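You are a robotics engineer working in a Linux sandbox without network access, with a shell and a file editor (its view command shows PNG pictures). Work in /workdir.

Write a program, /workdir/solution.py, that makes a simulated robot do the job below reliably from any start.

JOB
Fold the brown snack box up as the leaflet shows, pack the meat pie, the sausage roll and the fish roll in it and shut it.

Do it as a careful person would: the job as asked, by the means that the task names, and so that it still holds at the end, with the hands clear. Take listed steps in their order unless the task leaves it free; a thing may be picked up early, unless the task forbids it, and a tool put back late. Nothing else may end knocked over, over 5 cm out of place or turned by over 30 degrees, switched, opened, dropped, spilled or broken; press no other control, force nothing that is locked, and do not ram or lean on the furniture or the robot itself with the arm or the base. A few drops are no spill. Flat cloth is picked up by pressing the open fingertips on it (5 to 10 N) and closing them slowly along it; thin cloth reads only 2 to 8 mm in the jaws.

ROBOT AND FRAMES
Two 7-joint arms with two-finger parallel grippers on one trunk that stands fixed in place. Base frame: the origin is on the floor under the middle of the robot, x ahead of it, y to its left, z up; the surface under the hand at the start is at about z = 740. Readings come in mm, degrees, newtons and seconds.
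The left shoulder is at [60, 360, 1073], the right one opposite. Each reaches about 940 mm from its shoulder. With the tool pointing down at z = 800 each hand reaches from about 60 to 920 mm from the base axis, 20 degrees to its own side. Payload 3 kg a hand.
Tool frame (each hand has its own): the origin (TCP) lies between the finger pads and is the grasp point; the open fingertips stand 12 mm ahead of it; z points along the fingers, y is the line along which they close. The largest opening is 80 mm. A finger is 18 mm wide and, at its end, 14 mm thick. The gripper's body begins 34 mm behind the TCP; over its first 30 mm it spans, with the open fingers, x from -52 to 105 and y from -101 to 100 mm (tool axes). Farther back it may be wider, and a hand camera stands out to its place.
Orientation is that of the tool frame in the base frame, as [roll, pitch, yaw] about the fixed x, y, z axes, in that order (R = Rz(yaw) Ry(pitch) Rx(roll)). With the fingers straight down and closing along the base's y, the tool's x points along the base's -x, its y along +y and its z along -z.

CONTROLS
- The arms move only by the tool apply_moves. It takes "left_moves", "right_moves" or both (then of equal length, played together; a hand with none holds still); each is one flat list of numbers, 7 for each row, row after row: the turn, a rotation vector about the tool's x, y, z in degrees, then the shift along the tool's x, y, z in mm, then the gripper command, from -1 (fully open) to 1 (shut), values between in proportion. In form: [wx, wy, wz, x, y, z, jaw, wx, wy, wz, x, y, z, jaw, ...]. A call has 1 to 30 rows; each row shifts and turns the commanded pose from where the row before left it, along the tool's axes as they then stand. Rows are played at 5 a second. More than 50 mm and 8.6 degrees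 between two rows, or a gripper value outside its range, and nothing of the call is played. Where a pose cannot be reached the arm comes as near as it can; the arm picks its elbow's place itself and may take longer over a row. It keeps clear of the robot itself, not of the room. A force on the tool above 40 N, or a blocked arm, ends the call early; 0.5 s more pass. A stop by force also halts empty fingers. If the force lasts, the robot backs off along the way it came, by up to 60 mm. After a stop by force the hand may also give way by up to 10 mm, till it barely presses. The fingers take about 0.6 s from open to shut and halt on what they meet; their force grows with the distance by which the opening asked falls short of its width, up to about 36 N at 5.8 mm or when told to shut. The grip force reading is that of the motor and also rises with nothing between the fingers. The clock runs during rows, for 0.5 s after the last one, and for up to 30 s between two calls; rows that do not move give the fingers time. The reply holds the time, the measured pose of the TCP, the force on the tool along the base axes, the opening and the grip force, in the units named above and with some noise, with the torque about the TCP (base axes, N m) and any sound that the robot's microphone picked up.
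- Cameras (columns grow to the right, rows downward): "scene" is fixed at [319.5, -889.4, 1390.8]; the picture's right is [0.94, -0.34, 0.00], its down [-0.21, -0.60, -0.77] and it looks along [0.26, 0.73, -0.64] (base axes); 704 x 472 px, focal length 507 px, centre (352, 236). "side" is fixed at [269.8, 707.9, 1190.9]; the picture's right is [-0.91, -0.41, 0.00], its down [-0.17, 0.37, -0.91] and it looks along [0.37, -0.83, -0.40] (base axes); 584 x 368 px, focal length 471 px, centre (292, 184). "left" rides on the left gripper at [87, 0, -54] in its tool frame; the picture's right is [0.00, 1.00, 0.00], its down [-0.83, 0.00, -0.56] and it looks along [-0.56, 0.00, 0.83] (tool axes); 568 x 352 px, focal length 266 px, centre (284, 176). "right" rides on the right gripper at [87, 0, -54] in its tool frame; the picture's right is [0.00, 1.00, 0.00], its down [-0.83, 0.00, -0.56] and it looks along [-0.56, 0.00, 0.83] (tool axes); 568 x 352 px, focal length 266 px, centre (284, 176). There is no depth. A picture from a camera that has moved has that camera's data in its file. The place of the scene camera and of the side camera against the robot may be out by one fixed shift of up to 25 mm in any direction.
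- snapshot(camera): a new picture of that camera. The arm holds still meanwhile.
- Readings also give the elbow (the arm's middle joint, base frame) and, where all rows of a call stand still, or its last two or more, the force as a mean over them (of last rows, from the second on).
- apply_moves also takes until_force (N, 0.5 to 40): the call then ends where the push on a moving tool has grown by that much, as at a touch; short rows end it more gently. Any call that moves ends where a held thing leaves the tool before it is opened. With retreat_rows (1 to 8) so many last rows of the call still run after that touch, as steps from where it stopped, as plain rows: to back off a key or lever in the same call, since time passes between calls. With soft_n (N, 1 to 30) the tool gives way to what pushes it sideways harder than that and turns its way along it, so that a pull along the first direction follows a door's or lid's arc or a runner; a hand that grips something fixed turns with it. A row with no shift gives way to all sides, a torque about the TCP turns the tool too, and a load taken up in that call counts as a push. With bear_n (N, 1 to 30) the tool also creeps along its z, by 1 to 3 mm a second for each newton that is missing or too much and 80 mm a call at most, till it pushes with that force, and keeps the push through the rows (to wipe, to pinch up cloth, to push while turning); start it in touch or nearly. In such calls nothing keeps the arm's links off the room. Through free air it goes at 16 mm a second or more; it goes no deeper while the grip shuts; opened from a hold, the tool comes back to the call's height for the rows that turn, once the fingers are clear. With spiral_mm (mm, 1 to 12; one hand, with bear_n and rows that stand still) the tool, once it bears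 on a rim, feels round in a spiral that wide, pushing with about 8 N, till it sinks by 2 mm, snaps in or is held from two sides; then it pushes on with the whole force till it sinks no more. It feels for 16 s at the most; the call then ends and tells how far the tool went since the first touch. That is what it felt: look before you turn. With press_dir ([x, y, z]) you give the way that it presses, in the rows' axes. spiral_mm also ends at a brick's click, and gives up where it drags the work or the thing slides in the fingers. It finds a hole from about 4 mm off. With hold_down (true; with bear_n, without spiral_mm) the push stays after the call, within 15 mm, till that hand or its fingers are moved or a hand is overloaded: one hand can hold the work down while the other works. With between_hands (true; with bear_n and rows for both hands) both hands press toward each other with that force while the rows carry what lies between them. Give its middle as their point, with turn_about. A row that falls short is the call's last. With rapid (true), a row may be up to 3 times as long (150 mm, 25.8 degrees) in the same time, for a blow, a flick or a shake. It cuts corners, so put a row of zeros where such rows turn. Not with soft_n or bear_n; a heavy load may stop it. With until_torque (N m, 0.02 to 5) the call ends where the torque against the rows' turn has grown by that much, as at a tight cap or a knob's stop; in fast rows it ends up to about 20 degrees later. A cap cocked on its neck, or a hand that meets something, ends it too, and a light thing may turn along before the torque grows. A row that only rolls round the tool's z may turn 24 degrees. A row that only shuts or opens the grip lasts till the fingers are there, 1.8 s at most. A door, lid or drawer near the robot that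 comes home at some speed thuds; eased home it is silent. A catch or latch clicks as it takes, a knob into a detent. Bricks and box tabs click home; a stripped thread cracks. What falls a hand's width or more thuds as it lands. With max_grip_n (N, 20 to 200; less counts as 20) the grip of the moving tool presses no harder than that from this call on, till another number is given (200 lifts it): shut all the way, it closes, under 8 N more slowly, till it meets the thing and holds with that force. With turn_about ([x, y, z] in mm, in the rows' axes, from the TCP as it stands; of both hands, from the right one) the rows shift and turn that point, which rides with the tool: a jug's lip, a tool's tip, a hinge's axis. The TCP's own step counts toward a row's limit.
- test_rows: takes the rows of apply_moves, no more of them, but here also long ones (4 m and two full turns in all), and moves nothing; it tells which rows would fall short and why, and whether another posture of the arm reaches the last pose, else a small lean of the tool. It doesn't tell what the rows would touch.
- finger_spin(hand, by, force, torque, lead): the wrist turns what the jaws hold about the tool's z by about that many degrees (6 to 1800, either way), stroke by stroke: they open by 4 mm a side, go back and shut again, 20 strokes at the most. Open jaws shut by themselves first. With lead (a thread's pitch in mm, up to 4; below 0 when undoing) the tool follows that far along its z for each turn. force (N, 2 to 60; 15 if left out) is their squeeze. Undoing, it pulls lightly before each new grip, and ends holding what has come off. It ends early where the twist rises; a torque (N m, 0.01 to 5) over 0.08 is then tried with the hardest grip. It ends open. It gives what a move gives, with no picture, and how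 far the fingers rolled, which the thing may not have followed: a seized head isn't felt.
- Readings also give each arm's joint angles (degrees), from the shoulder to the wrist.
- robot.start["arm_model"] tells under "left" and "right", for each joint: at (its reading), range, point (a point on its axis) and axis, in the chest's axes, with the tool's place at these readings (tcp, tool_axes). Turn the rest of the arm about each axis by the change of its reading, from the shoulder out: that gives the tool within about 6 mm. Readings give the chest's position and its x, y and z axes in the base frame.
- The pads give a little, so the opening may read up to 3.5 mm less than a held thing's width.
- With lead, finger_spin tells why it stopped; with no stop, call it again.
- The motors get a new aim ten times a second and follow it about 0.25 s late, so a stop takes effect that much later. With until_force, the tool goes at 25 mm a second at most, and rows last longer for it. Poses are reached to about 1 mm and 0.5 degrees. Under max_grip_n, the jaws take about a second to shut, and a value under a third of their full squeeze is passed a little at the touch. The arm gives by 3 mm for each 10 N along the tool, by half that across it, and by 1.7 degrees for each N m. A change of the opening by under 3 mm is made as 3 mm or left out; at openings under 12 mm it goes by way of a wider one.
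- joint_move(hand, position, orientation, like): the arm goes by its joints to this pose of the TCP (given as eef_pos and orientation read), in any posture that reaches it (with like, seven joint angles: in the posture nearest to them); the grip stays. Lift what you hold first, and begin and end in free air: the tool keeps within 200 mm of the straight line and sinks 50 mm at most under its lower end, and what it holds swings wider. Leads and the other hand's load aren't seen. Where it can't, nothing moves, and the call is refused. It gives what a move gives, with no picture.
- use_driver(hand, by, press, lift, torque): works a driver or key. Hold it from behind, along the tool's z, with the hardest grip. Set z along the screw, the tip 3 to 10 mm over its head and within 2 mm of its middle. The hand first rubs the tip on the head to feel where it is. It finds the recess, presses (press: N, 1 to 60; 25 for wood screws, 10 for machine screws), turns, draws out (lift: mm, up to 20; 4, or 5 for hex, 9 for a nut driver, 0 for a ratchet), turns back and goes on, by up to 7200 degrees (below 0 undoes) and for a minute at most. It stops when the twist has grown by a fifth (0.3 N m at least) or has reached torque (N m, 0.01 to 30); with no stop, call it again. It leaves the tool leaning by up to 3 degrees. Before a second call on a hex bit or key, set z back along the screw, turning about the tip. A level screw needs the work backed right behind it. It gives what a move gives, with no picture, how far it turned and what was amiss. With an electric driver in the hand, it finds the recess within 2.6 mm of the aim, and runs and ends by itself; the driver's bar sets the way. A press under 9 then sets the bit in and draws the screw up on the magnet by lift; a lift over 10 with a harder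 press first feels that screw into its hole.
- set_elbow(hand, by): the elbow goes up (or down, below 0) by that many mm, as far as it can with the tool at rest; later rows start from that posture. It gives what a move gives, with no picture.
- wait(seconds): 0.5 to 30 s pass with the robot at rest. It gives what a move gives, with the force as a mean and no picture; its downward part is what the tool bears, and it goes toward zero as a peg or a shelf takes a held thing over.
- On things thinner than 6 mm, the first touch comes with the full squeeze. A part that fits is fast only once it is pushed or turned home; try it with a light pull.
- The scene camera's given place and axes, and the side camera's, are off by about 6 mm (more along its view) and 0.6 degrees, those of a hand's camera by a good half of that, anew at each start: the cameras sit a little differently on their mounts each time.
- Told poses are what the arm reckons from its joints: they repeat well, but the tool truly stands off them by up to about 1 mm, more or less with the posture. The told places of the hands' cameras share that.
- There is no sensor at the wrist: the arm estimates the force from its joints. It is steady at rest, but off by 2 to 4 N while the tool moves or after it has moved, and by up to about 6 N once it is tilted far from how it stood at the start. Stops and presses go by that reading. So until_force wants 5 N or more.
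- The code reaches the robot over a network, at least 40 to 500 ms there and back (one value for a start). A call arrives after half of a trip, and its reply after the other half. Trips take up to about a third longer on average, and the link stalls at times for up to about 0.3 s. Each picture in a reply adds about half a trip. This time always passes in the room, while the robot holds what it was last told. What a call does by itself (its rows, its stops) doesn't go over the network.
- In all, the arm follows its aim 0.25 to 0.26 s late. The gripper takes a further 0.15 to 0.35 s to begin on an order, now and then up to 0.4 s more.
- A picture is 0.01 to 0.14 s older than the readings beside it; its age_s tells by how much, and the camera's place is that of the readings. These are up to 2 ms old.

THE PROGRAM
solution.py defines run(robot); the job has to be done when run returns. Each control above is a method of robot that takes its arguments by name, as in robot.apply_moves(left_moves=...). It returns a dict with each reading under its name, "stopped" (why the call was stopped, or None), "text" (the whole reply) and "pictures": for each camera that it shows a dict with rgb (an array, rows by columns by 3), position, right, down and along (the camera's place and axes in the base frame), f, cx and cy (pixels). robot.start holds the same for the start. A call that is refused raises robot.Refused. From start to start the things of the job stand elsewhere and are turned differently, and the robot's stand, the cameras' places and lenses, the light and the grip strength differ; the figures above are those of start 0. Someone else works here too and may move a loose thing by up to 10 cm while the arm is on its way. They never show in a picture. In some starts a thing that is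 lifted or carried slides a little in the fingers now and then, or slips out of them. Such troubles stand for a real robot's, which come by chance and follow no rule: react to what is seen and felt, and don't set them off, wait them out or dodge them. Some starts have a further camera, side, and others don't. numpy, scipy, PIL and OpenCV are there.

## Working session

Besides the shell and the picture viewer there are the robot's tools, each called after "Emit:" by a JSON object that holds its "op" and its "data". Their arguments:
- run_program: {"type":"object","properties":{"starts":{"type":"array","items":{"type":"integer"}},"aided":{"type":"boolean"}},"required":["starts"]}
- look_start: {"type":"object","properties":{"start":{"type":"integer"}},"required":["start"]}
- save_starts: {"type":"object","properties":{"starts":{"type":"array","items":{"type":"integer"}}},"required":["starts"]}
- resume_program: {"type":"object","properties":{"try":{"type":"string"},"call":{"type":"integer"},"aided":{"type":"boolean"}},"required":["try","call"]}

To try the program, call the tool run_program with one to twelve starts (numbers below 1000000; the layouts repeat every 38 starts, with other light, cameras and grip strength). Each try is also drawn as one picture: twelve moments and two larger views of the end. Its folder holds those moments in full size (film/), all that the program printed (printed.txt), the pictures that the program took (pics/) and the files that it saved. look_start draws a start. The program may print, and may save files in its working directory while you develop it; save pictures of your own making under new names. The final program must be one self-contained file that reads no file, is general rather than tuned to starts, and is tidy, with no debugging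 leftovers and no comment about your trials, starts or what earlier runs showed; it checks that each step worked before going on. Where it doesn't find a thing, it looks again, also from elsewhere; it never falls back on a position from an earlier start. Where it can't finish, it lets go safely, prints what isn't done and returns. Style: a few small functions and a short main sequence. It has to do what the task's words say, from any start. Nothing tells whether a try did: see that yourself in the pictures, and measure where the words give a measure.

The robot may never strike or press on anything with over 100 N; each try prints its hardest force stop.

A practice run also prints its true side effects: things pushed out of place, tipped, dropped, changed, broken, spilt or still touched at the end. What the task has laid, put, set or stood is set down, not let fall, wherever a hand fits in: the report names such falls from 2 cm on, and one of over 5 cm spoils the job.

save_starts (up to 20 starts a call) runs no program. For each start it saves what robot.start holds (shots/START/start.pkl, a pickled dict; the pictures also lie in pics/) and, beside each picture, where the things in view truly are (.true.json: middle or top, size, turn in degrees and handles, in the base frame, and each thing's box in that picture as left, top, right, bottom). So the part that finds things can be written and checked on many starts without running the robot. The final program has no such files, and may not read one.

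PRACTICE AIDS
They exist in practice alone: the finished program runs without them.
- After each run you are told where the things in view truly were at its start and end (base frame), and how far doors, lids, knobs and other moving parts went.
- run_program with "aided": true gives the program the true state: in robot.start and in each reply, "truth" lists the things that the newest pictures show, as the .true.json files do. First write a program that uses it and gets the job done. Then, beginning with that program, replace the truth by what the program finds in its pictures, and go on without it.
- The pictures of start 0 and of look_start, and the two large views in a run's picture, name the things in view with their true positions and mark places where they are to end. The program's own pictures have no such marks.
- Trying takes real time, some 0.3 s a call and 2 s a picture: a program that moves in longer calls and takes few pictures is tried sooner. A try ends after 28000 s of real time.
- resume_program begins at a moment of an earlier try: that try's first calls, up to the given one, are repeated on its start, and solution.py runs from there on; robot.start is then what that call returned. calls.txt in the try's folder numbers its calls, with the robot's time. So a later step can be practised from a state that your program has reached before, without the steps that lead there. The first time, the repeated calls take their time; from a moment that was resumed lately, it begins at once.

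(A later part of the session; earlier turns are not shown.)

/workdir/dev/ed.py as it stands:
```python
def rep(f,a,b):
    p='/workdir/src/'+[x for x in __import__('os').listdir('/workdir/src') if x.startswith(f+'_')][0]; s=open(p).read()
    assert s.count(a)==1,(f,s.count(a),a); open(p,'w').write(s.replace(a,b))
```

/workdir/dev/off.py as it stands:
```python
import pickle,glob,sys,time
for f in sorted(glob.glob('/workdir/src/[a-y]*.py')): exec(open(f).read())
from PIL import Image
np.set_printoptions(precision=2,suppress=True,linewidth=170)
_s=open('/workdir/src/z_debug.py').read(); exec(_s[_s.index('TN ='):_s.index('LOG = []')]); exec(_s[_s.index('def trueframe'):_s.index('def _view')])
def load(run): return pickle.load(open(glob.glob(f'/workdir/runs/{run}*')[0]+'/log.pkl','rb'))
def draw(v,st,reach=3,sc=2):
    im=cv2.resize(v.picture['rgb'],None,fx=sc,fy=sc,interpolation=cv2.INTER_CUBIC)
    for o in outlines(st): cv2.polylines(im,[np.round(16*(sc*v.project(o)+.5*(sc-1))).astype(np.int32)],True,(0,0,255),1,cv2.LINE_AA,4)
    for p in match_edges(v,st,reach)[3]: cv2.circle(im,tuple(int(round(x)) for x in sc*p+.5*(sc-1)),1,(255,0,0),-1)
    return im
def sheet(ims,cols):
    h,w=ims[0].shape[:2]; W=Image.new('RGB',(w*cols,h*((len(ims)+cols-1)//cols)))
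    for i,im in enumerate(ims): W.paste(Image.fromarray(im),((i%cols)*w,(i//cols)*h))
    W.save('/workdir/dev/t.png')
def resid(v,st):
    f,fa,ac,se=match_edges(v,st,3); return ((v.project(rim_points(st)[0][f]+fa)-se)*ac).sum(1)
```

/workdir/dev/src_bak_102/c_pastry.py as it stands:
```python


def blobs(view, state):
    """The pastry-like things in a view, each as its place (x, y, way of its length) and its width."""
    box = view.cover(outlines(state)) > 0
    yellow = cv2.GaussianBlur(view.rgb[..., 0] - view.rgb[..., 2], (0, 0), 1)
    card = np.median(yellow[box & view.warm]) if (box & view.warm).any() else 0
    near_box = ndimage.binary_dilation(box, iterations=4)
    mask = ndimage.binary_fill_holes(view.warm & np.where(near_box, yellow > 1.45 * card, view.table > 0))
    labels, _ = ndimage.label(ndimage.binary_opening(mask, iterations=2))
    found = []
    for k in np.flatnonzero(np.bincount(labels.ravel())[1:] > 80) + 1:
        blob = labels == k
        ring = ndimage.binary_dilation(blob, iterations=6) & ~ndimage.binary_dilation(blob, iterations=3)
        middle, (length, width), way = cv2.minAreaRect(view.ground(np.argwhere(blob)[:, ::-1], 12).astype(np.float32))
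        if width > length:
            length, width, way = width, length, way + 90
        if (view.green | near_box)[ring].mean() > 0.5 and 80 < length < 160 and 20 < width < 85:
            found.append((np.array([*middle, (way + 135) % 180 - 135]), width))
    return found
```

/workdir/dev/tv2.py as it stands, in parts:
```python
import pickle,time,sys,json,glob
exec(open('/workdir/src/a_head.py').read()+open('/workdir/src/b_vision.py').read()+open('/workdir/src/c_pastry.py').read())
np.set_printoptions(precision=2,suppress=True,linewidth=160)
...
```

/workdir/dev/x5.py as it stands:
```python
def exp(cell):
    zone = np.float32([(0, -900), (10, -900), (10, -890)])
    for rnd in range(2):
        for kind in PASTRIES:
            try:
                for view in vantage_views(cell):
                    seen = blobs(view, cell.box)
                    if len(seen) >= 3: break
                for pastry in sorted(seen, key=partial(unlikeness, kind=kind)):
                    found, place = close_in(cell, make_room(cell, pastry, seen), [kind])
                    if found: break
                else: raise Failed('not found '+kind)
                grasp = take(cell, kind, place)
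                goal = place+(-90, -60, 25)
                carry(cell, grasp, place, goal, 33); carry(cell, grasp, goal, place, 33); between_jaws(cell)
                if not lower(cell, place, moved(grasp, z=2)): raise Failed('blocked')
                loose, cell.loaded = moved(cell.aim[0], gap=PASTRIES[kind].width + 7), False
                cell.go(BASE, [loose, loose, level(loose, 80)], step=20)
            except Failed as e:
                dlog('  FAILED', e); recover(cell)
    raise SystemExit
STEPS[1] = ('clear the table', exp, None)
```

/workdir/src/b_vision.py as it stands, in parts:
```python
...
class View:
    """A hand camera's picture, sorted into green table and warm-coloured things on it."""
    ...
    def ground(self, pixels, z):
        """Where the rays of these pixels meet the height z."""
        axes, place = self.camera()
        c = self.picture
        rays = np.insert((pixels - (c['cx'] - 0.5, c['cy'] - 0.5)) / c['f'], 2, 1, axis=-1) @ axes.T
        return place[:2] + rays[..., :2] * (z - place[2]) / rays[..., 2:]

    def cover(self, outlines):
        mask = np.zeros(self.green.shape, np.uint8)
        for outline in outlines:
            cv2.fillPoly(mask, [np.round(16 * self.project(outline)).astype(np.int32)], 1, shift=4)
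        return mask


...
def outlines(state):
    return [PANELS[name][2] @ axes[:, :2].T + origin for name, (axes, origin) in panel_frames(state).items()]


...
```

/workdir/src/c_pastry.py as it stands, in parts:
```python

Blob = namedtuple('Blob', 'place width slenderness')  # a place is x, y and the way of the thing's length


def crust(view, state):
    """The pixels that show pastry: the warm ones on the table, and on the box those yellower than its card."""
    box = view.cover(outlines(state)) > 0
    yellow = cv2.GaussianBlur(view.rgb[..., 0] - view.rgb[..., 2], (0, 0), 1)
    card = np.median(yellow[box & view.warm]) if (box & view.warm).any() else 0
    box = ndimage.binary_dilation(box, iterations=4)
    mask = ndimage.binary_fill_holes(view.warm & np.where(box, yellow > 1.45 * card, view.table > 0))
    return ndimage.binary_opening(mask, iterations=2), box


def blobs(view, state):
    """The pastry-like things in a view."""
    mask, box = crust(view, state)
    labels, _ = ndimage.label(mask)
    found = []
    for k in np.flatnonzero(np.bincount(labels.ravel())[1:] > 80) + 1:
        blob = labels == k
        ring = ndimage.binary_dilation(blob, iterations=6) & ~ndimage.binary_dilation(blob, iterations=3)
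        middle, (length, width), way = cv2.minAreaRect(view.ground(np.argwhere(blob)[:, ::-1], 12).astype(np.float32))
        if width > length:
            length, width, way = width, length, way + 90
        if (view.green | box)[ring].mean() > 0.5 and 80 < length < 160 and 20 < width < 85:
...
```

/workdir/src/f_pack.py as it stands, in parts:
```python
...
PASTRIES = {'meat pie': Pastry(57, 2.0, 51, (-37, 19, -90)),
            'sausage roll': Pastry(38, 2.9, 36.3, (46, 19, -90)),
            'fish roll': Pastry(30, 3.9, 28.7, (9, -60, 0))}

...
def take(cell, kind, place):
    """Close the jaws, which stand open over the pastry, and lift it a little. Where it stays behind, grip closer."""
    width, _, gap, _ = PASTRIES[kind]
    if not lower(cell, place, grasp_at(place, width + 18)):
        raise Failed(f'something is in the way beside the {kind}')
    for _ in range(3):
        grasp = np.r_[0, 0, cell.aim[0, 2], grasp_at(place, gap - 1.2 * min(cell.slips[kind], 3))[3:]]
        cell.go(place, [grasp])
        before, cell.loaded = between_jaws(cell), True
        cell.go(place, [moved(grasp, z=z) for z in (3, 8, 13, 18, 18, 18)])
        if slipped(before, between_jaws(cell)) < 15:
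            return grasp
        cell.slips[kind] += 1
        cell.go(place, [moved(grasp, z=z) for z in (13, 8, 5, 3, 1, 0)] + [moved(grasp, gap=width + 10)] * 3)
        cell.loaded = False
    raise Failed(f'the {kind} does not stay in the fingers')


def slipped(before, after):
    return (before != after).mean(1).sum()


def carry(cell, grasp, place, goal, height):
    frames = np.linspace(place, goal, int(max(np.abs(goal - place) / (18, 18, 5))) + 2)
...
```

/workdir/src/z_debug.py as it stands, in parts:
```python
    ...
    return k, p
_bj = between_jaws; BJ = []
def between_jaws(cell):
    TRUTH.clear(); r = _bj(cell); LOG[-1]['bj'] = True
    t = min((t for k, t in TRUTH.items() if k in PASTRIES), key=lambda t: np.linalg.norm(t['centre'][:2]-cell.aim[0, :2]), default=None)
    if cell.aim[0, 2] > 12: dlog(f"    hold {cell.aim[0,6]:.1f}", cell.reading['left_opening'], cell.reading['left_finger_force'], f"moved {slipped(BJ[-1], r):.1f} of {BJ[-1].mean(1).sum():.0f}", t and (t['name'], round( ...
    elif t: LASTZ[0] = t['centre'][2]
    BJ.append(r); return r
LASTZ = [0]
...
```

Emit:
{"op": "run_program", "data": {"starts": [36,23,9,11], "aided": true}}

```text
start 36: the program ran to its end; ended at 183 s after 139 calls; force stops 0; side effects: none; picture: runs/103_start36/film.png
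truly, at the start (base frame, mm): brown snack box middle [660.0, -168.0, 741.0], turned 163.0 degrees; meat pie middle [511.0, 125.0, 753.0], turned 138.0 degrees; brown snack box inside top [660.0, -170.0, 743.0], turned 163.0 degrees; sausage roll middle [654.0, 133.0, 753.0], turned 121.0 degrees; fish roll middle [752.0, 389.0, 752.0], turned 4.0 degrees; brown snack box back wall middle [625.0, -286.0, 741.0], turned to -0.0 degrees (shut 90.0, open 0.0); brown snack box right back ear middle [512.0, -252.0, 741.0], turned to 0.0 degrees (shut 90.0, open 0.0); brown snack box right side middle [547.0, -134.0, 741.0], turned to 0.0 degrees (shut 90.0, open 0.0); brown snack box left back ear middle [738.0, -319.0, 741.0], turned to 0.0 degrees (shut 90.0, open 0.0); brown snack box lid middle [591.0, -399.0, 741.0], turned to 0.0 degrees (shut 90.0, open 0.0); brown snack box left side middle [773.0, -202.0, 741.0], turned to 0.0 degrees (shut 90.0, open 0.0); brown snack box right lid wing middle [486.0, -372.0, 741.0], turned to 0.0 degrees (shut 90.0, open 0.0); brown snack box left lid wing middle [693.0, -433.0, 741.0], turned to 0.0 degrees (shut 90.0, open 0.0); brown snack box front wall middle [695.0, -50.0, 741.0], turned to -0.0 degrees (shut 90.0, open 0.0); brown snack box right front ear middle [582.0, -17.0, 741.0], turned to -0.0 degrees (shut 90.0, open 0.0); brown snack box wall top middle [704.0, -21.0, 741.0], turned to -0.0 degrees (shut 90.0, open 0.0)
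truly, at the end (base frame, mm): brown snack box middle [660.0, -168.0, 741.0], turned 163.0 degrees; meat pie middle [511.0, 126.0, 753.0], turned 138.0 degrees; brown snack box inside top [660.0, -170.0, 743.0], turned 163.0 degrees; sausage roll middle [701.0, 173.0, 753.0], turned 120.0 degrees; fish roll middle [751.0, 388.0, 752.0], turned 4.0 degrees; brown snack box lid middle [591.0, -399.0, 741.0], turned to 0.0 degrees (shut 90.0, open 0.0); brown snack box lid flap middle [558.0, -508.0, 741.0], turned to 0.0 degrees (shut 90.0, open 0.0); brown snack box right lid wing middle [486.0, -372.0, 741.0], turned to 0.0 degrees (shut 90.0, open 0.0); brown snack box left lid wing middle [693.0, -433.0, 741.0], turned to 0.0 degrees (shut 90.0, open 0.0); brown snack box back wall middle [625.0, -286.0, 741.0], turned to -0.0 degrees (shut 90.0, open 0.0); brown snack box right back ear middle [512.0, -252.0, 741.0], turned to 0.0 degrees (shut 90.0, open 0.0); brown snack box left back ear middle [738.0, -319.0, 741.0], turned to 0.0 degrees (shut 90.0, open 0.0); brown snack box right side middle [547.0, -134.0, 741.0], turned to 0.0 degrees (shut 90.0, open 0.0); brown snack box left side middle [773.0, -202.0, 741.0], turned to 0.0 degrees (shut 90.0, open 0.0); brown snack box inner wall middle [712.0, 7.0, 741.0], turned to -0.0 degrees (shut 90.0, open 0.0); brown snack box wall top middle [704.0, -21.0, 741.0], turned to -0.0 degrees (shut 90.0, open 0.0)
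truly, parts that move: brown snack box back wall turns from 90 (shut) to 0 (open) degrees: -0 at the start, -0 to -0 on the way, -0 at the end; brown snack box right back ear turns from 90 (shut) to 0 (open) degrees: 0 at the start, 0 to 0 on the way, 0 at the end; brown snack box right side turns from 90 (shut) to 0 (open) degrees: 0 at the start, 0 to 0 on the way, 0 at the end; brown snack box left back ear turns from 90 (shut) to 0 (open) degrees: 0 at the start, 0 to 0 on the way, 0 at the end; brown snack box lid turns from 90 (shut) to 0 (open) degrees: 0 at the start, 0 to 0 on the way, 0 at the end; brown snack box left side turns from 90 (shut) to 0 (open) degrees: 0 at the start, 0 to 0 on the way, 0 at the end; brown snack box right lid wing turns from 90 (shut) to 0 (open) degrees: 0 at the start, 0 to 0 on the way, 0 at the end; brown snack box left lid wing turns from 90 (shut) to 0 (open) degrees: 0 at the start, 0 to 0 on the way, 0 at the end

start 23: the program ran to its end; ended at 194 s after 145 calls; force stops 0; side effects: none; picture: runs/103_start23/film.png
truly, at the start (base frame, mm): brown snack box middle [655.0, -108.0, 741.0], turned 151.0 degrees; meat pie middle [614.0, 199.0, 753.0], turned -153.0 degrees; brown snack box inside top [654.0, -110.0, 743.0], turned 151.0 degrees; sausage roll middle [795.0, 225.0, 753.0], turned 126.0 degrees; fish roll middle [564.0, 325.0, 752.0], turned -168.0 degrees; brown snack box right back ear middle [493.0, -158.0, 741.0], turned to 0.0 degrees (shut 90.0, open 0.0); brown snack box back wall middle [596.0, -216.0, 741.0], turned to -0.0 degrees (shut 90.0, open 0.0); brown snack box right lid wing middle [442.0, -270.0, 741.0], turned to 0.0 degrees (shut 90.0, open 0.0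); brown snack box lid middle [538.0, -319.0, 741.0], turned to 0.0 degrees (shut 90.0, open 0.0); brown snack box right side middle [552.0, -51.0, 741.0], turned to 0.0 degrees (shut 90.0, open 0.0); brown snack box left back ear middle [699.0, -272.0, 741.0], turned to 0.0 degrees (shut 90.0, open 0.0); brown snack box left lid wing middle [631.0, -374.0, 741.0], turned to 0.0 degrees (shut 90.0, open 0.0); brown snack box lid flap middle [484.0, -418.0, 741.0], turned to 0.0 degrees (shut 90.0, open 0.0); brown snack box left side middle [759.0, -165.0, 741.0], turned to 0.0 degrees (shut 90.0, open 0.0); brown snack box right front ear middle [611.0, 56.0, 741.0], turned to -0.0 degrees (shut 90.0, open 0.0); brown snack box front wall middle [715.0, 0.0, 741.0], turned to -0.0 degrees (shut 90.0, open 0.0)
truly, at the end (base frame, mm): brown snack box middle [655.0, -108.0, 741.0], turned 151.0 degrees; meat pie middle [614.0, 201.0, 753.0], turned -153.0 degrees; brown snack box inside top [654.0, -110.0, 743.0], turned 151.0 degrees; sausage roll middle [796.0, 226.0, 753.0], turned 126.0 degrees; fish roll middle [543.0, 402.0, 752.0], turned -167.0 degrees; brown snack box lid middle [538.0, -319.0, 741.0], turned to 0.0 degrees (shut 90.0, open 0.0); brown snack box left lid wing middle [631.0, -374.0, 741.0], turned to 0.0 degrees (shut 90.0, open 0.0); brown snack box lid flap middle [484.0, -418.0, 741.0], turned to 0.0 degrees (shut 90.0, open 0.0); brown snack box back wall middle [596.0, -216.0, 741.0], turned to -0.0 degrees (shut 90.0, open 0.0); brown snack box right lid wing middle [442.0, -270.0, 741.0], turned to 0.0 degrees (shut 90.0, open 0.0); brown snack box left back ear middle [699.0, -272.0, 741.0], turned to 0.0 degrees (shut 90.0, open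 0.0); brown snack box right back ear middle [493.0, -158.0, 741.0], turned to 0.0 degrees (shut 90.0, open 0.0); brown snack box left side middle [759.0, -165.0, 741.0], turned to 0.0 degrees (shut 90.0, open 0.0); brown snack box right front ear middle [611.0, 56.0, 741.0], turned to -0.0 degrees (shut 90.0, open 0.0); brown snack box right side middle [552.0, -51.0, 741.0], turned to 0.0 degrees (shut 90.0, open 0.0); brown snack box inner wall middle [743.0, 52.0, 741.0], turned to -0.0 degrees (shut 90.0, open 0.0)
truly, parts that move: brown snack box right back ear turns from 90 (shut) to 0 (open) degrees: 0 at the start, 0 to 0 on the way, 0 at the end; brown snack box back wall turns from 90 (shut) to 0 (open) degrees: -0 at the start, -0 to -0 on the way, -0 at the end; brown snack box right lid wing turns from 90 (shut) to 0 (open) degrees: 0 at the start, 0 to 0 on the way, 0 at the end; brown snack box lid turns from 90 (shut) to 0 (open) degrees: 0 at the start, 0 to 0 on the way, 0 at the end; brown snack box right side turns from 90 (shut) to 0 (open) degrees: 0 at the start, 0 to 0 on the way, 0 at the end; brown snack box left back ear turns from 90 (shut) to 0 (open) degrees: 0 at the start, 0 to 0 on the way, 0 at the end; brown snack box left lid wing turns from 90 (shut) to 0 (open) degrees: 0 at the start, 0 to 0 on the way, 0 at the end; brown snack box lid flap turns from 90 (shut) to 0 (open) degrees: 0 at the start, 0 to 0 on the way, 0 at the end

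start 9: the program ran to its end; ended at 166 s after 130 calls; force stops 0; side effects: none; picture: runs/103_start9/film.png
truly, at the start (base frame, mm): brown snack box middle [593.0, -34.0, 741.0], turned -176.0 degrees; meat pie middle [476.0, 369.0, 753.0], turned 4.0 degrees; brown snack box inside top [593.0, -36.0, 743.0], turned -176.0 degrees; sausage roll middle [702.0, 378.0, 753.0], turned -8.0 degrees; fish roll middle [612.0, 264.0, 752.0], turned 41.0 degrees; brown snack box left back ear middle [719.0, -149.0, 741.0], turned to 0.0 degrees (shut 90.0, open 0.0); brown snack box back wall middle [601.0, -157.0, 741.0], turned to -0.0 degrees (shut 90.0, open 0.0); brown snack box left side middle [711.0, -26.0, 741.0], turned to 0.0 degrees (shut 90.0, open 0.0); brown snack box left lid wing middle [717.0, -271.0, 741.0], turned to 0.0 degrees (shut 90.0, open 0.0); brown snack box lid middle [609.0, -275.0, 741.0], turned to 0.0 degrees (shut 90.0, open 0.0); brown snack box right back ear middle [483.0, -165.0, 741.0], turned to 0.0 degrees (shut 90.0, open 0.0); leaflet middle [952.0, -94.0, 873.0], turned -97.0 degrees; brown snack box right side middle [475.0, -42.0, 741.0], turned to 0.0 degrees (shut 90.0, open 0.0); brown snack box left front ear middle [702.0, 96.0, 741.0], turned to -0.0 degrees (shut 90.0, open 0.0); brown snack box front wall middle [584.0, 89.0, 741.0], turned to -0.0 degrees (shut 90.0, open 0.0); brown snack box inner wall middle [580.0, 148.0, 741.0], turned to -0.0 degrees (shut 90.0, open 0.0)
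truly, at the end (base frame, mm): brown snack box middle [593.0, -34.0, 741.0], turned -176.0 degrees; meat pie middle [476.0, 371.0, 753.0], turned 4.0 degrees; brown snack box inside top [593.0, -36.0, 743.0], turned -176.0 degrees; sausage roll middle [702.0, 380.0, 753.0], turned -7.0 degrees; fish roll middle [610.0, 266.0, 752.0], turned 41.0 degrees; brown snack box inner wall middle [580.0, 148.0, 741.0], turned to -0.0 degrees (shut 90.0, open 0.0); brown snack box wall top middle [582.0, 119.0, 741.0], turned to -0.0 degrees (shut 90.0, open 0.0); brown snack box front wall middle [584.0, 89.0, 741.0], turned to -0.0 degrees (shut 90.0, open 0.0); brown snack box left front ear middle [702.0, 96.0, 741.0], turned to -0.0 degrees (shut 90.0, open 0.0); brown snack box lid middle [609.0, -275.0, 741.0], turned to 0.0 degrees (shut 90.0, open 0.0); brown snack box right lid wing middle [502.0, -286.0, 741.0], turned to 0.0 degrees (shut 90.0, open 0.0); brown snack box right front ear middle [467.0, 80.0, 741.0], turned to -0.0 degrees (shut 90.0, open 0.0); brown snack box lid flap middle [617.0, -388.0, 741.0], turned to 0.0 degrees (shut 90.0, open 0.0); brown snack box back wall middle [601.0, -157.0, 741.0], turned to -0.0 degrees (shut 90.0, open 0.0); brown snack box left lid wing middle [717.0, -271.0, 741.0], turned to 0.0 degrees (shut 90.0, open 0.0); brown snack box right back ear middle [483.0, -165.0, 741.0], turned to 0.0 degrees (shut 90.0, open 0.0)
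truly, parts that move: brown snack box left back ear turns from 90 (shut) to 0 (open) degrees: 0 at the start, 0 to 0 on the way, 0 at the end; brown snack box back wall turns from 90 (shut) to 0 (open) degrees: -0 at the start, -0 to -0 on the way, -0 at the end; brown snack box left side turns from 90 (shut) to 0 (open) degrees: 0 at the start, 0 to 0 on the way, 0 at the end; brown snack box left lid wing turns from 90 (shut) to 0 (open) degrees: 0 at the start, 0 to 0 on the way, 0 at the end; brown snack box lid turns from 90 (shut) to 0 (open) degrees: 0 at the start, 0 to 0 on the way, 0 at the end; brown snack box right back ear turns from 90 (shut) to 0 (open) degrees: 0 at the start, 0 to 0 on the way, 0 at the end; brown snack box right side turns from 90 (shut) to 0 (open) degrees: 0 at the start, 0 to 0 on the way, 0 at the end; brown snack box left front ear turns from 90 (shut) to 0 (open) degrees: -0 at the start, -0 to -0 on the way, -0 at the end

start 11: the program ran to its end; ended at 203 s after 137 calls; force stops 0; side effects: none; picture: runs/103_start11/film.png
truly, at the start (base frame, mm): brown snack box middle [520.0, -19.0, 741.0], turned -178.0 degrees; meat pie middle [501.0, 292.0, 753.0], turned -92.0 degrees; brown snack box inside top [520.0, -20.0, 743.0], turned -178.0 degrees; sausage roll middle [424.0, 291.0, 753.0], turned -93.0 degrees; fish roll middle [641.0, 339.0, 752.0], turned 149.0 degrees; brown snack box left back ear middle [642.0, -137.0, 741.0], turned to 0.0 degrees (shut 90.0, open 0.0); brown snack box left side middle [638.0, -15.0, 741.0], turned to 0.0 degrees (shut 90.0, open 0.0); brown snack box back wall middle [524.0, -142.0, 741.0], turned to -0.0 degrees (shut 90.0, open 0.0); brown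 snack box left lid wing middle [636.0, -260.0, 741.0], turned to 0.0 degrees (shut 90.0, open 0.0); brown snack box lid middle [528.0, -260.0, 741.0], turned to 0.0 degrees (shut 90.0, open 0.0); brown snack box right back ear middle [406.0, -145.0, 741.0], turned to 0.0 degrees (shut 90.0, open 0.0); brown snack box left front ear middle [634.0, 108.0, 741.0], turned to -0.0 degrees (shut 90.0, open 0.0); brown snack box inner wall middle [514.0, 164.0, 741.0], turned to -0.0 degrees (shut 90.0, open 0.0); leaflet middle [939.0, -87.0, 873.0], turned -106.0 degrees; brown snack box right side middle [402.0, -23.0, 741.0], turned to 0.0 degrees (shut 90.0, open 0.0); brown snack box front wall middle [516.0, 105.0, 741.0], turned to -0.0 degrees (shut 90.0, open 0.0)
truly, at the end (base frame, mm): brown snack box middle [520.0, -19.0, 741.0], turned -178.0 degrees; meat pie middle [522.0, 356.0, 753.0], turned -116.0 degrees; brown snack box inside top [520.0, -20.0, 743.0], turned -178.0 degrees; sausage roll middle [426.0, 290.0, 753.0], turned -94.0 degrees; fish roll middle [641.0, 339.0, 752.0], turned 148.0 degrees; brown snack box lid middle [528.0, -260.0, 741.0], turned to 0.0 degrees (shut 90.0, open 0.0); brown snack box inner wall middle [514.0, 164.0, 741.0], turned to -0.0 degrees (shut 90.0, open 0.0); brown snack box left front ear middle [634.0, 108.0, 741.0], turned to -0.0 degrees (shut 90.0, open 0.0); brown snack box right lid wing middle [421.0, -267.0, 741.0], turned to 0.0 degrees (shut 90.0, open 0.0); brown snack box lid flap middle [532.0, -373.0, 741.0], turned to 0.0 degrees (shut 90.0, open 0.0); brown snack box wall top middle [515.0, 134.0, 741.0], turned to -0.0 degrees (shut 90.0, open 0.0); brown snack box left lid wing middle [636.0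, -260.0, 741.0], turned to 0.0 degrees (shut 90.0, open 0.0); brown snack box back wall middle [524.0, -142.0, 741.0], turned to -0.0 degrees (shut 90.0, open 0.0); brown snack box front wall middle [516.0, 105.0, 741.0], turned to -0.0 degrees (shut 90.0, open 0.0); brown snack box right back ear middle [406.0, -145.0, 741.0], turned to 0.0 degrees (shut 90.0, open 0.0); brown snack box left back ear middle [642.0, -137.0, 741.0], turned to 0.0 degrees (shut 90.0, open 0.0)
truly, parts that move: brown snack box left back ear turns from 90 (shut) to 0 (open) degrees: 0 at the start, 0 to 0 on the way, 0 at the end; brown snack box left side turns from 90 (shut) to 0 (open) degrees: 0 at the start, 0 to 0 on the way, 0 at the end; brown snack box back wall turns from 90 (shut) to 0 (open) degrees: -0 at the start, -0 to -0 on the way, -0 at the end; brown snack box left lid wing turns from 90 (shut) to 0 (open) degrees: 0 at the start, 0 to 0 on the way, 0 at the end; brown snack box lid turns from 90 (shut) to 0 (open) degrees: 0 at the start, 0 to 0 on the way, 0 at the end; brown snack box right back ear turns from 90 (shut) to 0 (open) degrees: 0 at the start, 0 to 0 on the way, 0 at the end; brown snack box left front ear turns from 90 (shut) to 0 (open) degrees: -0 at the start, -0 to -0 on the way, -0 at the end; brown snack box inner wall turns from 90 (shut) to 0 (open) degrees: -0 at the start, -0 to -0 on the way, -0 at the end
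```

```bash
cd /workdir; python dev/lg.py 103 "clear the" h | grep -v sight | cut -c1-200
```

```text
== 103_start11 ['  edge 378.8']
 [56.8] L 14,380,2,-117,0,0,51 e 0,0,-1 F 0,-2,1 51.1/2 q -13,9,-19,-101 | R -11,-250,220,88,0,0,80 e 0,0,0 F 0,1,-2 80.0/0 q -12,23,3,-81 | stopped in row 1 (left hand): the held thing left the tool
 hold 51.0 51.3 1.9 moved 3.0 of 186 ('meat pie', 17.0)
 hold 51.0 51.3 1.5 moved 2.8 of 185 ('meat pie', 33.0)
 hold 36.3 36.7 1.3 moved 4.4 of 211 ('sausage roll', 18.0)
 hold 36.3 36.3 0.8 moved 81.1 of 207 ('sausage roll', 29.0)
 [93.5] L -87,311,4,-95,0,0,36 e 0,1,2 F -1,0,1 36.3/1 q -4,8,-30,-60 | R -11,-250,220,88,0,0,80 e 0,0,0 F -1,2,0 80.0/0 q -11,23,3,-81 | stopped in row 2 (left hand): the force on the tool changed by
 hold 28.7 28.9 1.2 moved 1.1 of 228 ('fish roll', 17.0)
 hold 28.7 28.9 1.3 moved 4.2 of 229 ('fish roll', 29.0)
 hold 51.0 51.5 1.7 moved 2.2 of 188 ('meat pie', 18.0)
 hold 51.0 51.5 1.9 moved 1.6 of 188 ('meat pie', 32.0)
 hold 36.3 35.3 1.3 moved 4.2 of 216 ('sausage roll', 18.0)
 hold 36.3 35.3 1.5 moved 75.5 of 212 ('sausage roll', 32.0)
 hold 28.7 27.6 1.3 moved 0.1 of 232 ('fish roll', 18.0)
 hold 28.7 27.6 1.6 moved 0.3 of 232 ('fish roll', 33.0)

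== 103_start23 ['  edge 481.1']
 [43.7] L -185,249,2,55,0,0,51 e 0,0,-1 F 0,0,2 49.1/1 q 7,8,-12,52 | R 44,-258,220,119,0,0,80 e 0,0,0 F 1,0,1 80.1/0 q -7,7,0,-89 | stopped in row 1 (left hand): the held thing left the tool
 hold 51.0 49.9 2.3 moved 0.6 of 197 ('meat pie', 18.0)
 hold 51.0 49.9 2.4 moved 0.2 of 198 ('meat pie', 33.0)
 hold 36.3 35.1 1.9 moved 0.5 of 209 ('sausage roll', 18.0)
 hold 36.3 35.1 1.0 moved 0.1 of 209 ('sausage roll', 33.0)
 hold 28.7 27.6 1.9 moved 0.2 of 229 ('fish roll', 18.0)
 hold 28.7 27.6 1.5 moved 0.9 of 230 ('fish roll', 32.0)
 [118.3] L -186,249,2,56,0,0,51 e 0,0,-1 F 0,0,1 48.9/4 q 6,9,-14,53 | R 44,-258,220,119,0,0,80 e 0,0,0 F 0,0,1 80.1/0 q -7,7,0,-89 | stopped in row 1 (left hand): the held thing left the tool
 hold 51.0 51.2 0.1 moved 58.7 of 198 ('meat pie', 0.0)
 [127.0] L -186,249,2,56,0,0,50 e 0,0,0 F 1,1,1 43.9/11 q 6,9,-14,53 | R 44,-258,220,119,0,0,80 e 0,0,0 F 0,0,0 80.1/0 q -7,7,0,-89 | stopped in row 1 (left hand): the held thing left the tool
 hold 49.8 49.7 1.5 moved 0.5 of 197 ('meat pie', 18.0)
 hold 49.8 49.7 0.6 moved 0.1 of 197 ('meat pie', 32.0)
 hold 36.3 35.1 1.2 moved 0.2 of 204 ('sausage roll', 19.0)
 hold 36.3 35.4 1.9 moved 0.3 of 204 ('sausage roll', 33.0)
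 hold 28.7 27.3 1.5 moved 0.4 of 228 ('fish roll', 18.0)
 hold 28.7 27.3 1.7 moved 0.1 of 227 ('fish roll', 33.0)

== 103_start36 ['  edge 429.4']
 [43.5] L -228,240,2,-25,0,0,51 e 0,0,-1 F -2,0,-1 49.9/3 q 15,10,-16,-3 | R -14,-264,220,107,0,0,80 e 0,0,0 F -1,0,-1 80.0/0 q -14,7,0,-96 | stopped in row 1 (left hand): the held thing left the tool
 hold 51.0 49.9 2.8 moved 0.8 of 197 ('meat pie', 19.0)
 hold 51.0 49.9 2.4 moved 0.3 of 198 ('meat pie', 33.0)
 hold 36.3 36.3 0.9 moved 5.8 of 212 ('sausage roll', 17.0)
 hold 36.3 36.3 0.6 moved 22.6 of 209 ('sausage roll', 30.0)
 hold 28.7 27.6 1.5 moved 0.2 of 230 ('fish roll', 18.0)
 hold 28.7 27.6 1.1 moved 0.3 of 230 ('fish roll', 32.0)
 [116.8] L -229,241,2,-26,0,0,51 e 0,0,-1 F -1,-1,-1 45.1/11 q 15,10,-17,-3 | R -14,-264,220,107,0,0,80 e 0,0,0 F 1,-1,-1 80.0/0 q -13,7,0,-96 | stopped in row 1 (left hand): the held thing left the t
 hold 51.0 50.4 1.8 moved 0.7 of 195 ('meat pie', 17.0)
 hold 51.0 50.4 1.6 moved 0.3 of 196 ('meat pie', 32.0)
 hold 36.3 36.3 1.5 moved 0.9 of 210 ('sausage roll', 18.0)
 hold 36.3 36.3 1.1 moved 6.4 of 211 ('sausage roll', 30.0)
 hold 28.7 27.6 2.2 moved 0.2 of 230 ('fish roll', 18.0)
 hold 28.7 27.4 2.0 moved 1.1 of 230 ('fish roll', 33.0)

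== 103_start9 ['  edge 378.9']
 hold 51.0 51.6 2.0 moved 0.8 of 183 ('meat pie', 18.0)
 hold 51.0 51.6 1.6 moved 0.1 of 184 ('meat pie', 33.0)
 hold 36.3 34.8 1.4 moved 0.2 of 211 ('sausage roll', 17.0)
 hold 36.3 34.8 1.8 moved 0.0 of 211 ('sausage roll', 31.0)
 hold 28.7 29.1 1.4 moved 0.2 of 230 ('fish roll', 18.0)
 hold 28.7 29.1 1.6 moved 3.2 of 230 ('fish roll', 32.0)
 hold 51.0 51.3 1.7 moved 0.6 of 181 ('meat pie', 18.0)
 hold 51.0 51.3 1.4 moved 0.1 of 182 ('meat pie', 33.0)
 hold 36.3 36.3 1.7 moved 0.4 of 206 ('sausage roll', 18.0)
 hold 36.3 36.3 1.0 moved 6.9 of 206 ('sausage roll', 28.0)
 hold 28.7 27.3 1.9 moved 0.1 of 230 ('fish roll', 18.0)
 hold 28.7 27.3 1.6 moved 0.1 of 230 ('fish roll', 33.0)
```

```bash
cd /workdir; cat > /tmp/v.py <<'EOF'
exec(open('/workdir/dev/off.py').read())
LOG,_=load('103_start11'); L=[l for l in LOG if l.get('bj')]
L2=[l for l in load('103_start23')[0] if l.get('bj')]
ims=[]
for l in L[3:6]+L2[9:12]:
    v=View('left',l['picture'],l['mount']); m,b=crust(v,l['box']); im=v.picture['rgb'].copy()
    im[m&~ndimage.binary_erosion(m,iterations=2)]=(255,0,0); im[b&~ndimage.binary_erosion(b,iterations=2)]=(0,0,255); ims.append(im)
sheet(ims,3)
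EOF
python /tmp/v.py
```

```text
(no output)
```

View /workdir/dev/t.png

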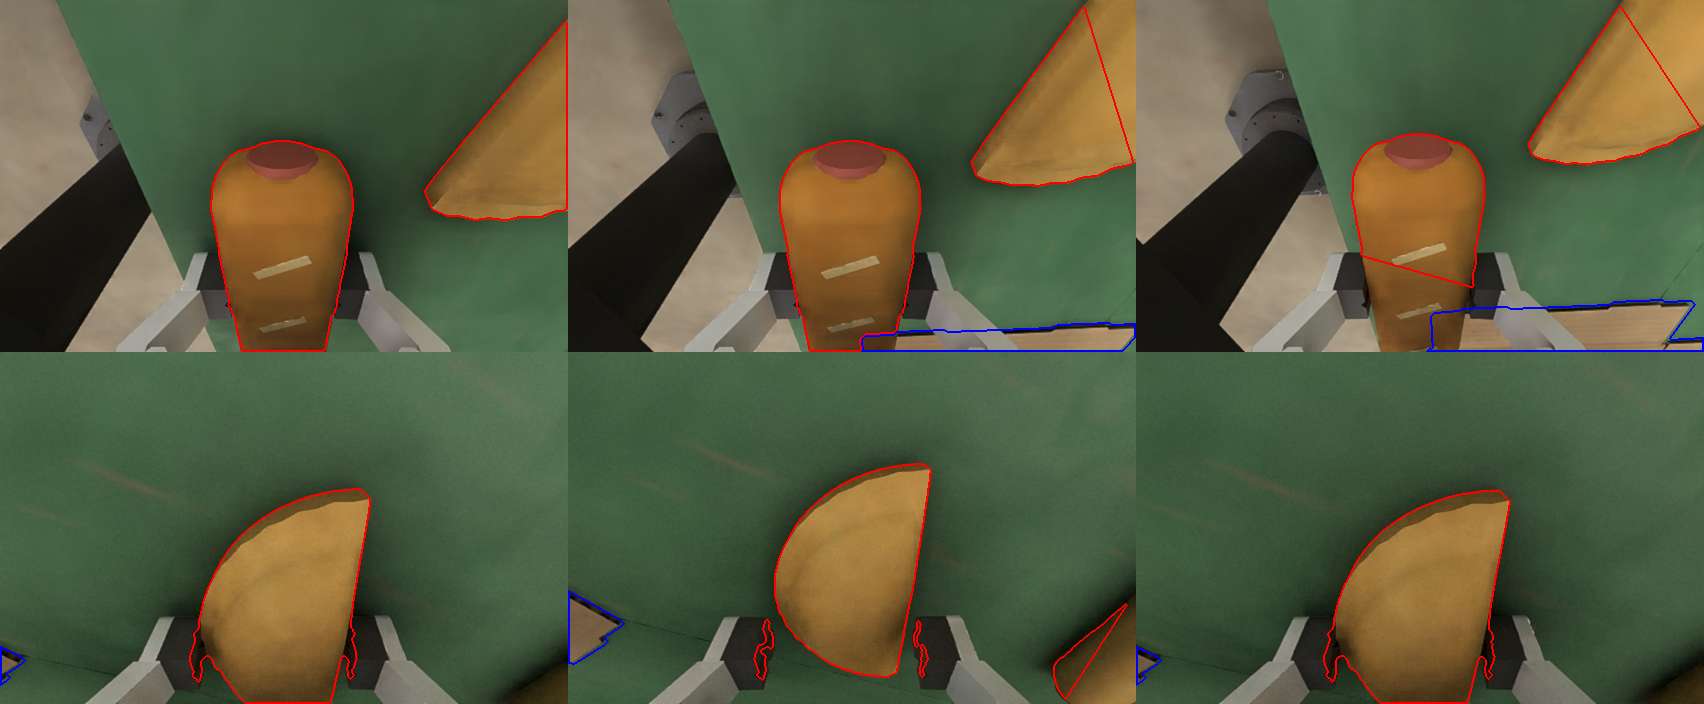

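```bash
cd /workdir; cat > /tmp/e.py <<'EOF'
exec(open('/workdir/dev/ed.py').read())
open('/workdir/src/c_pastry.py','w').write('''

Blob = namedtuple('Blob', 'place width slenderness')  # a place is x, y and the way of the thing's length


def blobs(view, state):
    """The pastry-like things in a view: warm ones on the table, and on the box those yellower than its card."""
    box = view.cover(outlines(state)) > 0
    yellow = cv2.GaussianBlur(view.rgb[..., 0] - view.rgb[..., 2], (0, 0), 1)
    card = np.median(yellow[box & view.warm]) if (box & view.warm).any() else 0
    near_box = ndimage.binary_dilation(box, iterations=4)
    mask = ndimage.binary_fill_holes(view.warm & np.where(near_box, yellow > 1.45 * card, view.table > 0))
    labels, _ = ndimage.label(ndimage.binary_opening(mask, iterations=2))
    found = []
    for k in np.flatnonzero(np.bincount(labels.ravel())[1:] > 80) + 1:
        blob = labels == k
        ring = ndimage.binary_dilation(blob, iterations=6) & ~ndimage.binary_dilation(blob, iterations=3)
        middle, (length, width), way = cv2.minAreaRect(view.ground(np.argwhere(blob)[:, ::-1], 12).astype(np.float32))
        if width > length:
            length, width, way = width, length, way + 90
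        if (view.green | near_box)[ring].mean() > 0.5 and 80 < length < 160 and 20 < width < 85:
            found.append(Blob(np.array([*middle, (way + 135) % 180 - 135]), width, length / width))
    return found
''')
rep('f', '''def between_jaws(cell):
    """The pastry's shape in the middle of the hand camera's picture; it stays the same while the pastry is held."""
    view = cell.view('left')
    middle = int(view.picture['cx'])
    return crust(view, cell.box)[0][:, middle - 20:middle + 20]
''', '''def pastry_end(cell):
    """How far the pastry between the jaws reaches up the hand camera's picture. That stays while it is held."""
    view = cell.view('left')
    x, y = int(view.picture['cx']), int(view.picture['cy'])
    return view.warm[y - 115:y + 60, x - 20:x + 20].mean(1).sum()
''')
rep('f', "before, cell.loaded = between_jaws(cell), True", "end, cell.loaded = pastry_end(cell), True")
rep('f', "if slipped(before, between_jaws(cell)) < 15:", "if abs(pastry_end(cell) - end) < 8:")
rep('f', '''def slipped(before, after):
    return (before != after).mean(1).sum()


''', '')
rep('f', "gap - 1.2 * min(cell.slips[kind], 3)", "gap - 1.3 * min(cell.slips[kind], 3)")
rep('f', "2.9, 36.3,", "2.9, 35.4,"); rep('f', "3.9, 28.7,", "3.9, 27.9,")
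s=open('/workdir/src/z_debug.py').read()
s=s.replace('between_jaws','pastry_end').replace('f"moved {slipped(BJ[-1], r):.1f} of {BJ[-1].mean(1).sum():.0f}"','f"moved {r-BJ[-1]:.1f} of {BJ[-1]:.0f}"')
open('/workdir/src/z_debug.py','w').write(s)
EOF
python /tmp/e.py; sed -i 's/between_jaws/pastry_end/' dev/x5.py; cat > /tmp/v.py <<'EOF'
exec(open('/workdir/dev/off.py').read())
for r in ('103_start11','103_start23','103_start36','103_start9'):
    o=[]
    for l in load(r)[0]:
        if l.get('bj'):
            v=View('left',l['picture'],l['mount']); x,y=int(v.picture['cx']),int(v.picture['cy'])
            o.append(('| ' if l['aim'][0,2]<10 else '')+f"{v.warm[y-115:y+60,x-20:x+20].mean(1).sum():.0f}")
    print(r,v.picture['f'],v.picture['cx'],v.rgb.shape,*o)
EOF
python /tmp/v.py
```

```text
103_start11 265.7 284.0 (352, 568, 3) | 71 72 72 | 95 95 102 | 112 113 118 | 76 77 77 | 100 100 101 | 116 116 116
103_start23 265.7 284.0 (352, 568, 3) | 81 82 82 | 93 93 93 | 113 114 114 | 82 109 | 81 81 81 | 88 88 88 | 112 111 111
103_start36 265.7 284.0 (352, 568, 3) | 81 82 82 | 96 97 101 | 114 114 115 | 79 80 80 | 94 95 100 | 114 114 115
103_start9 265.7 284.0 (352, 568, 3) | 67 68 68 | 95 95 95 | 114 114 117 | 65 66 66 | 90 90 97 | 114 114 114
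```

```bash
cd /workdir; sed -i 's/pastry_end(cell) - end) < 8/pastry_end(cell) - end) < 6/' src/f_pack.py; python mk.py
```

```text
1227 lines
```

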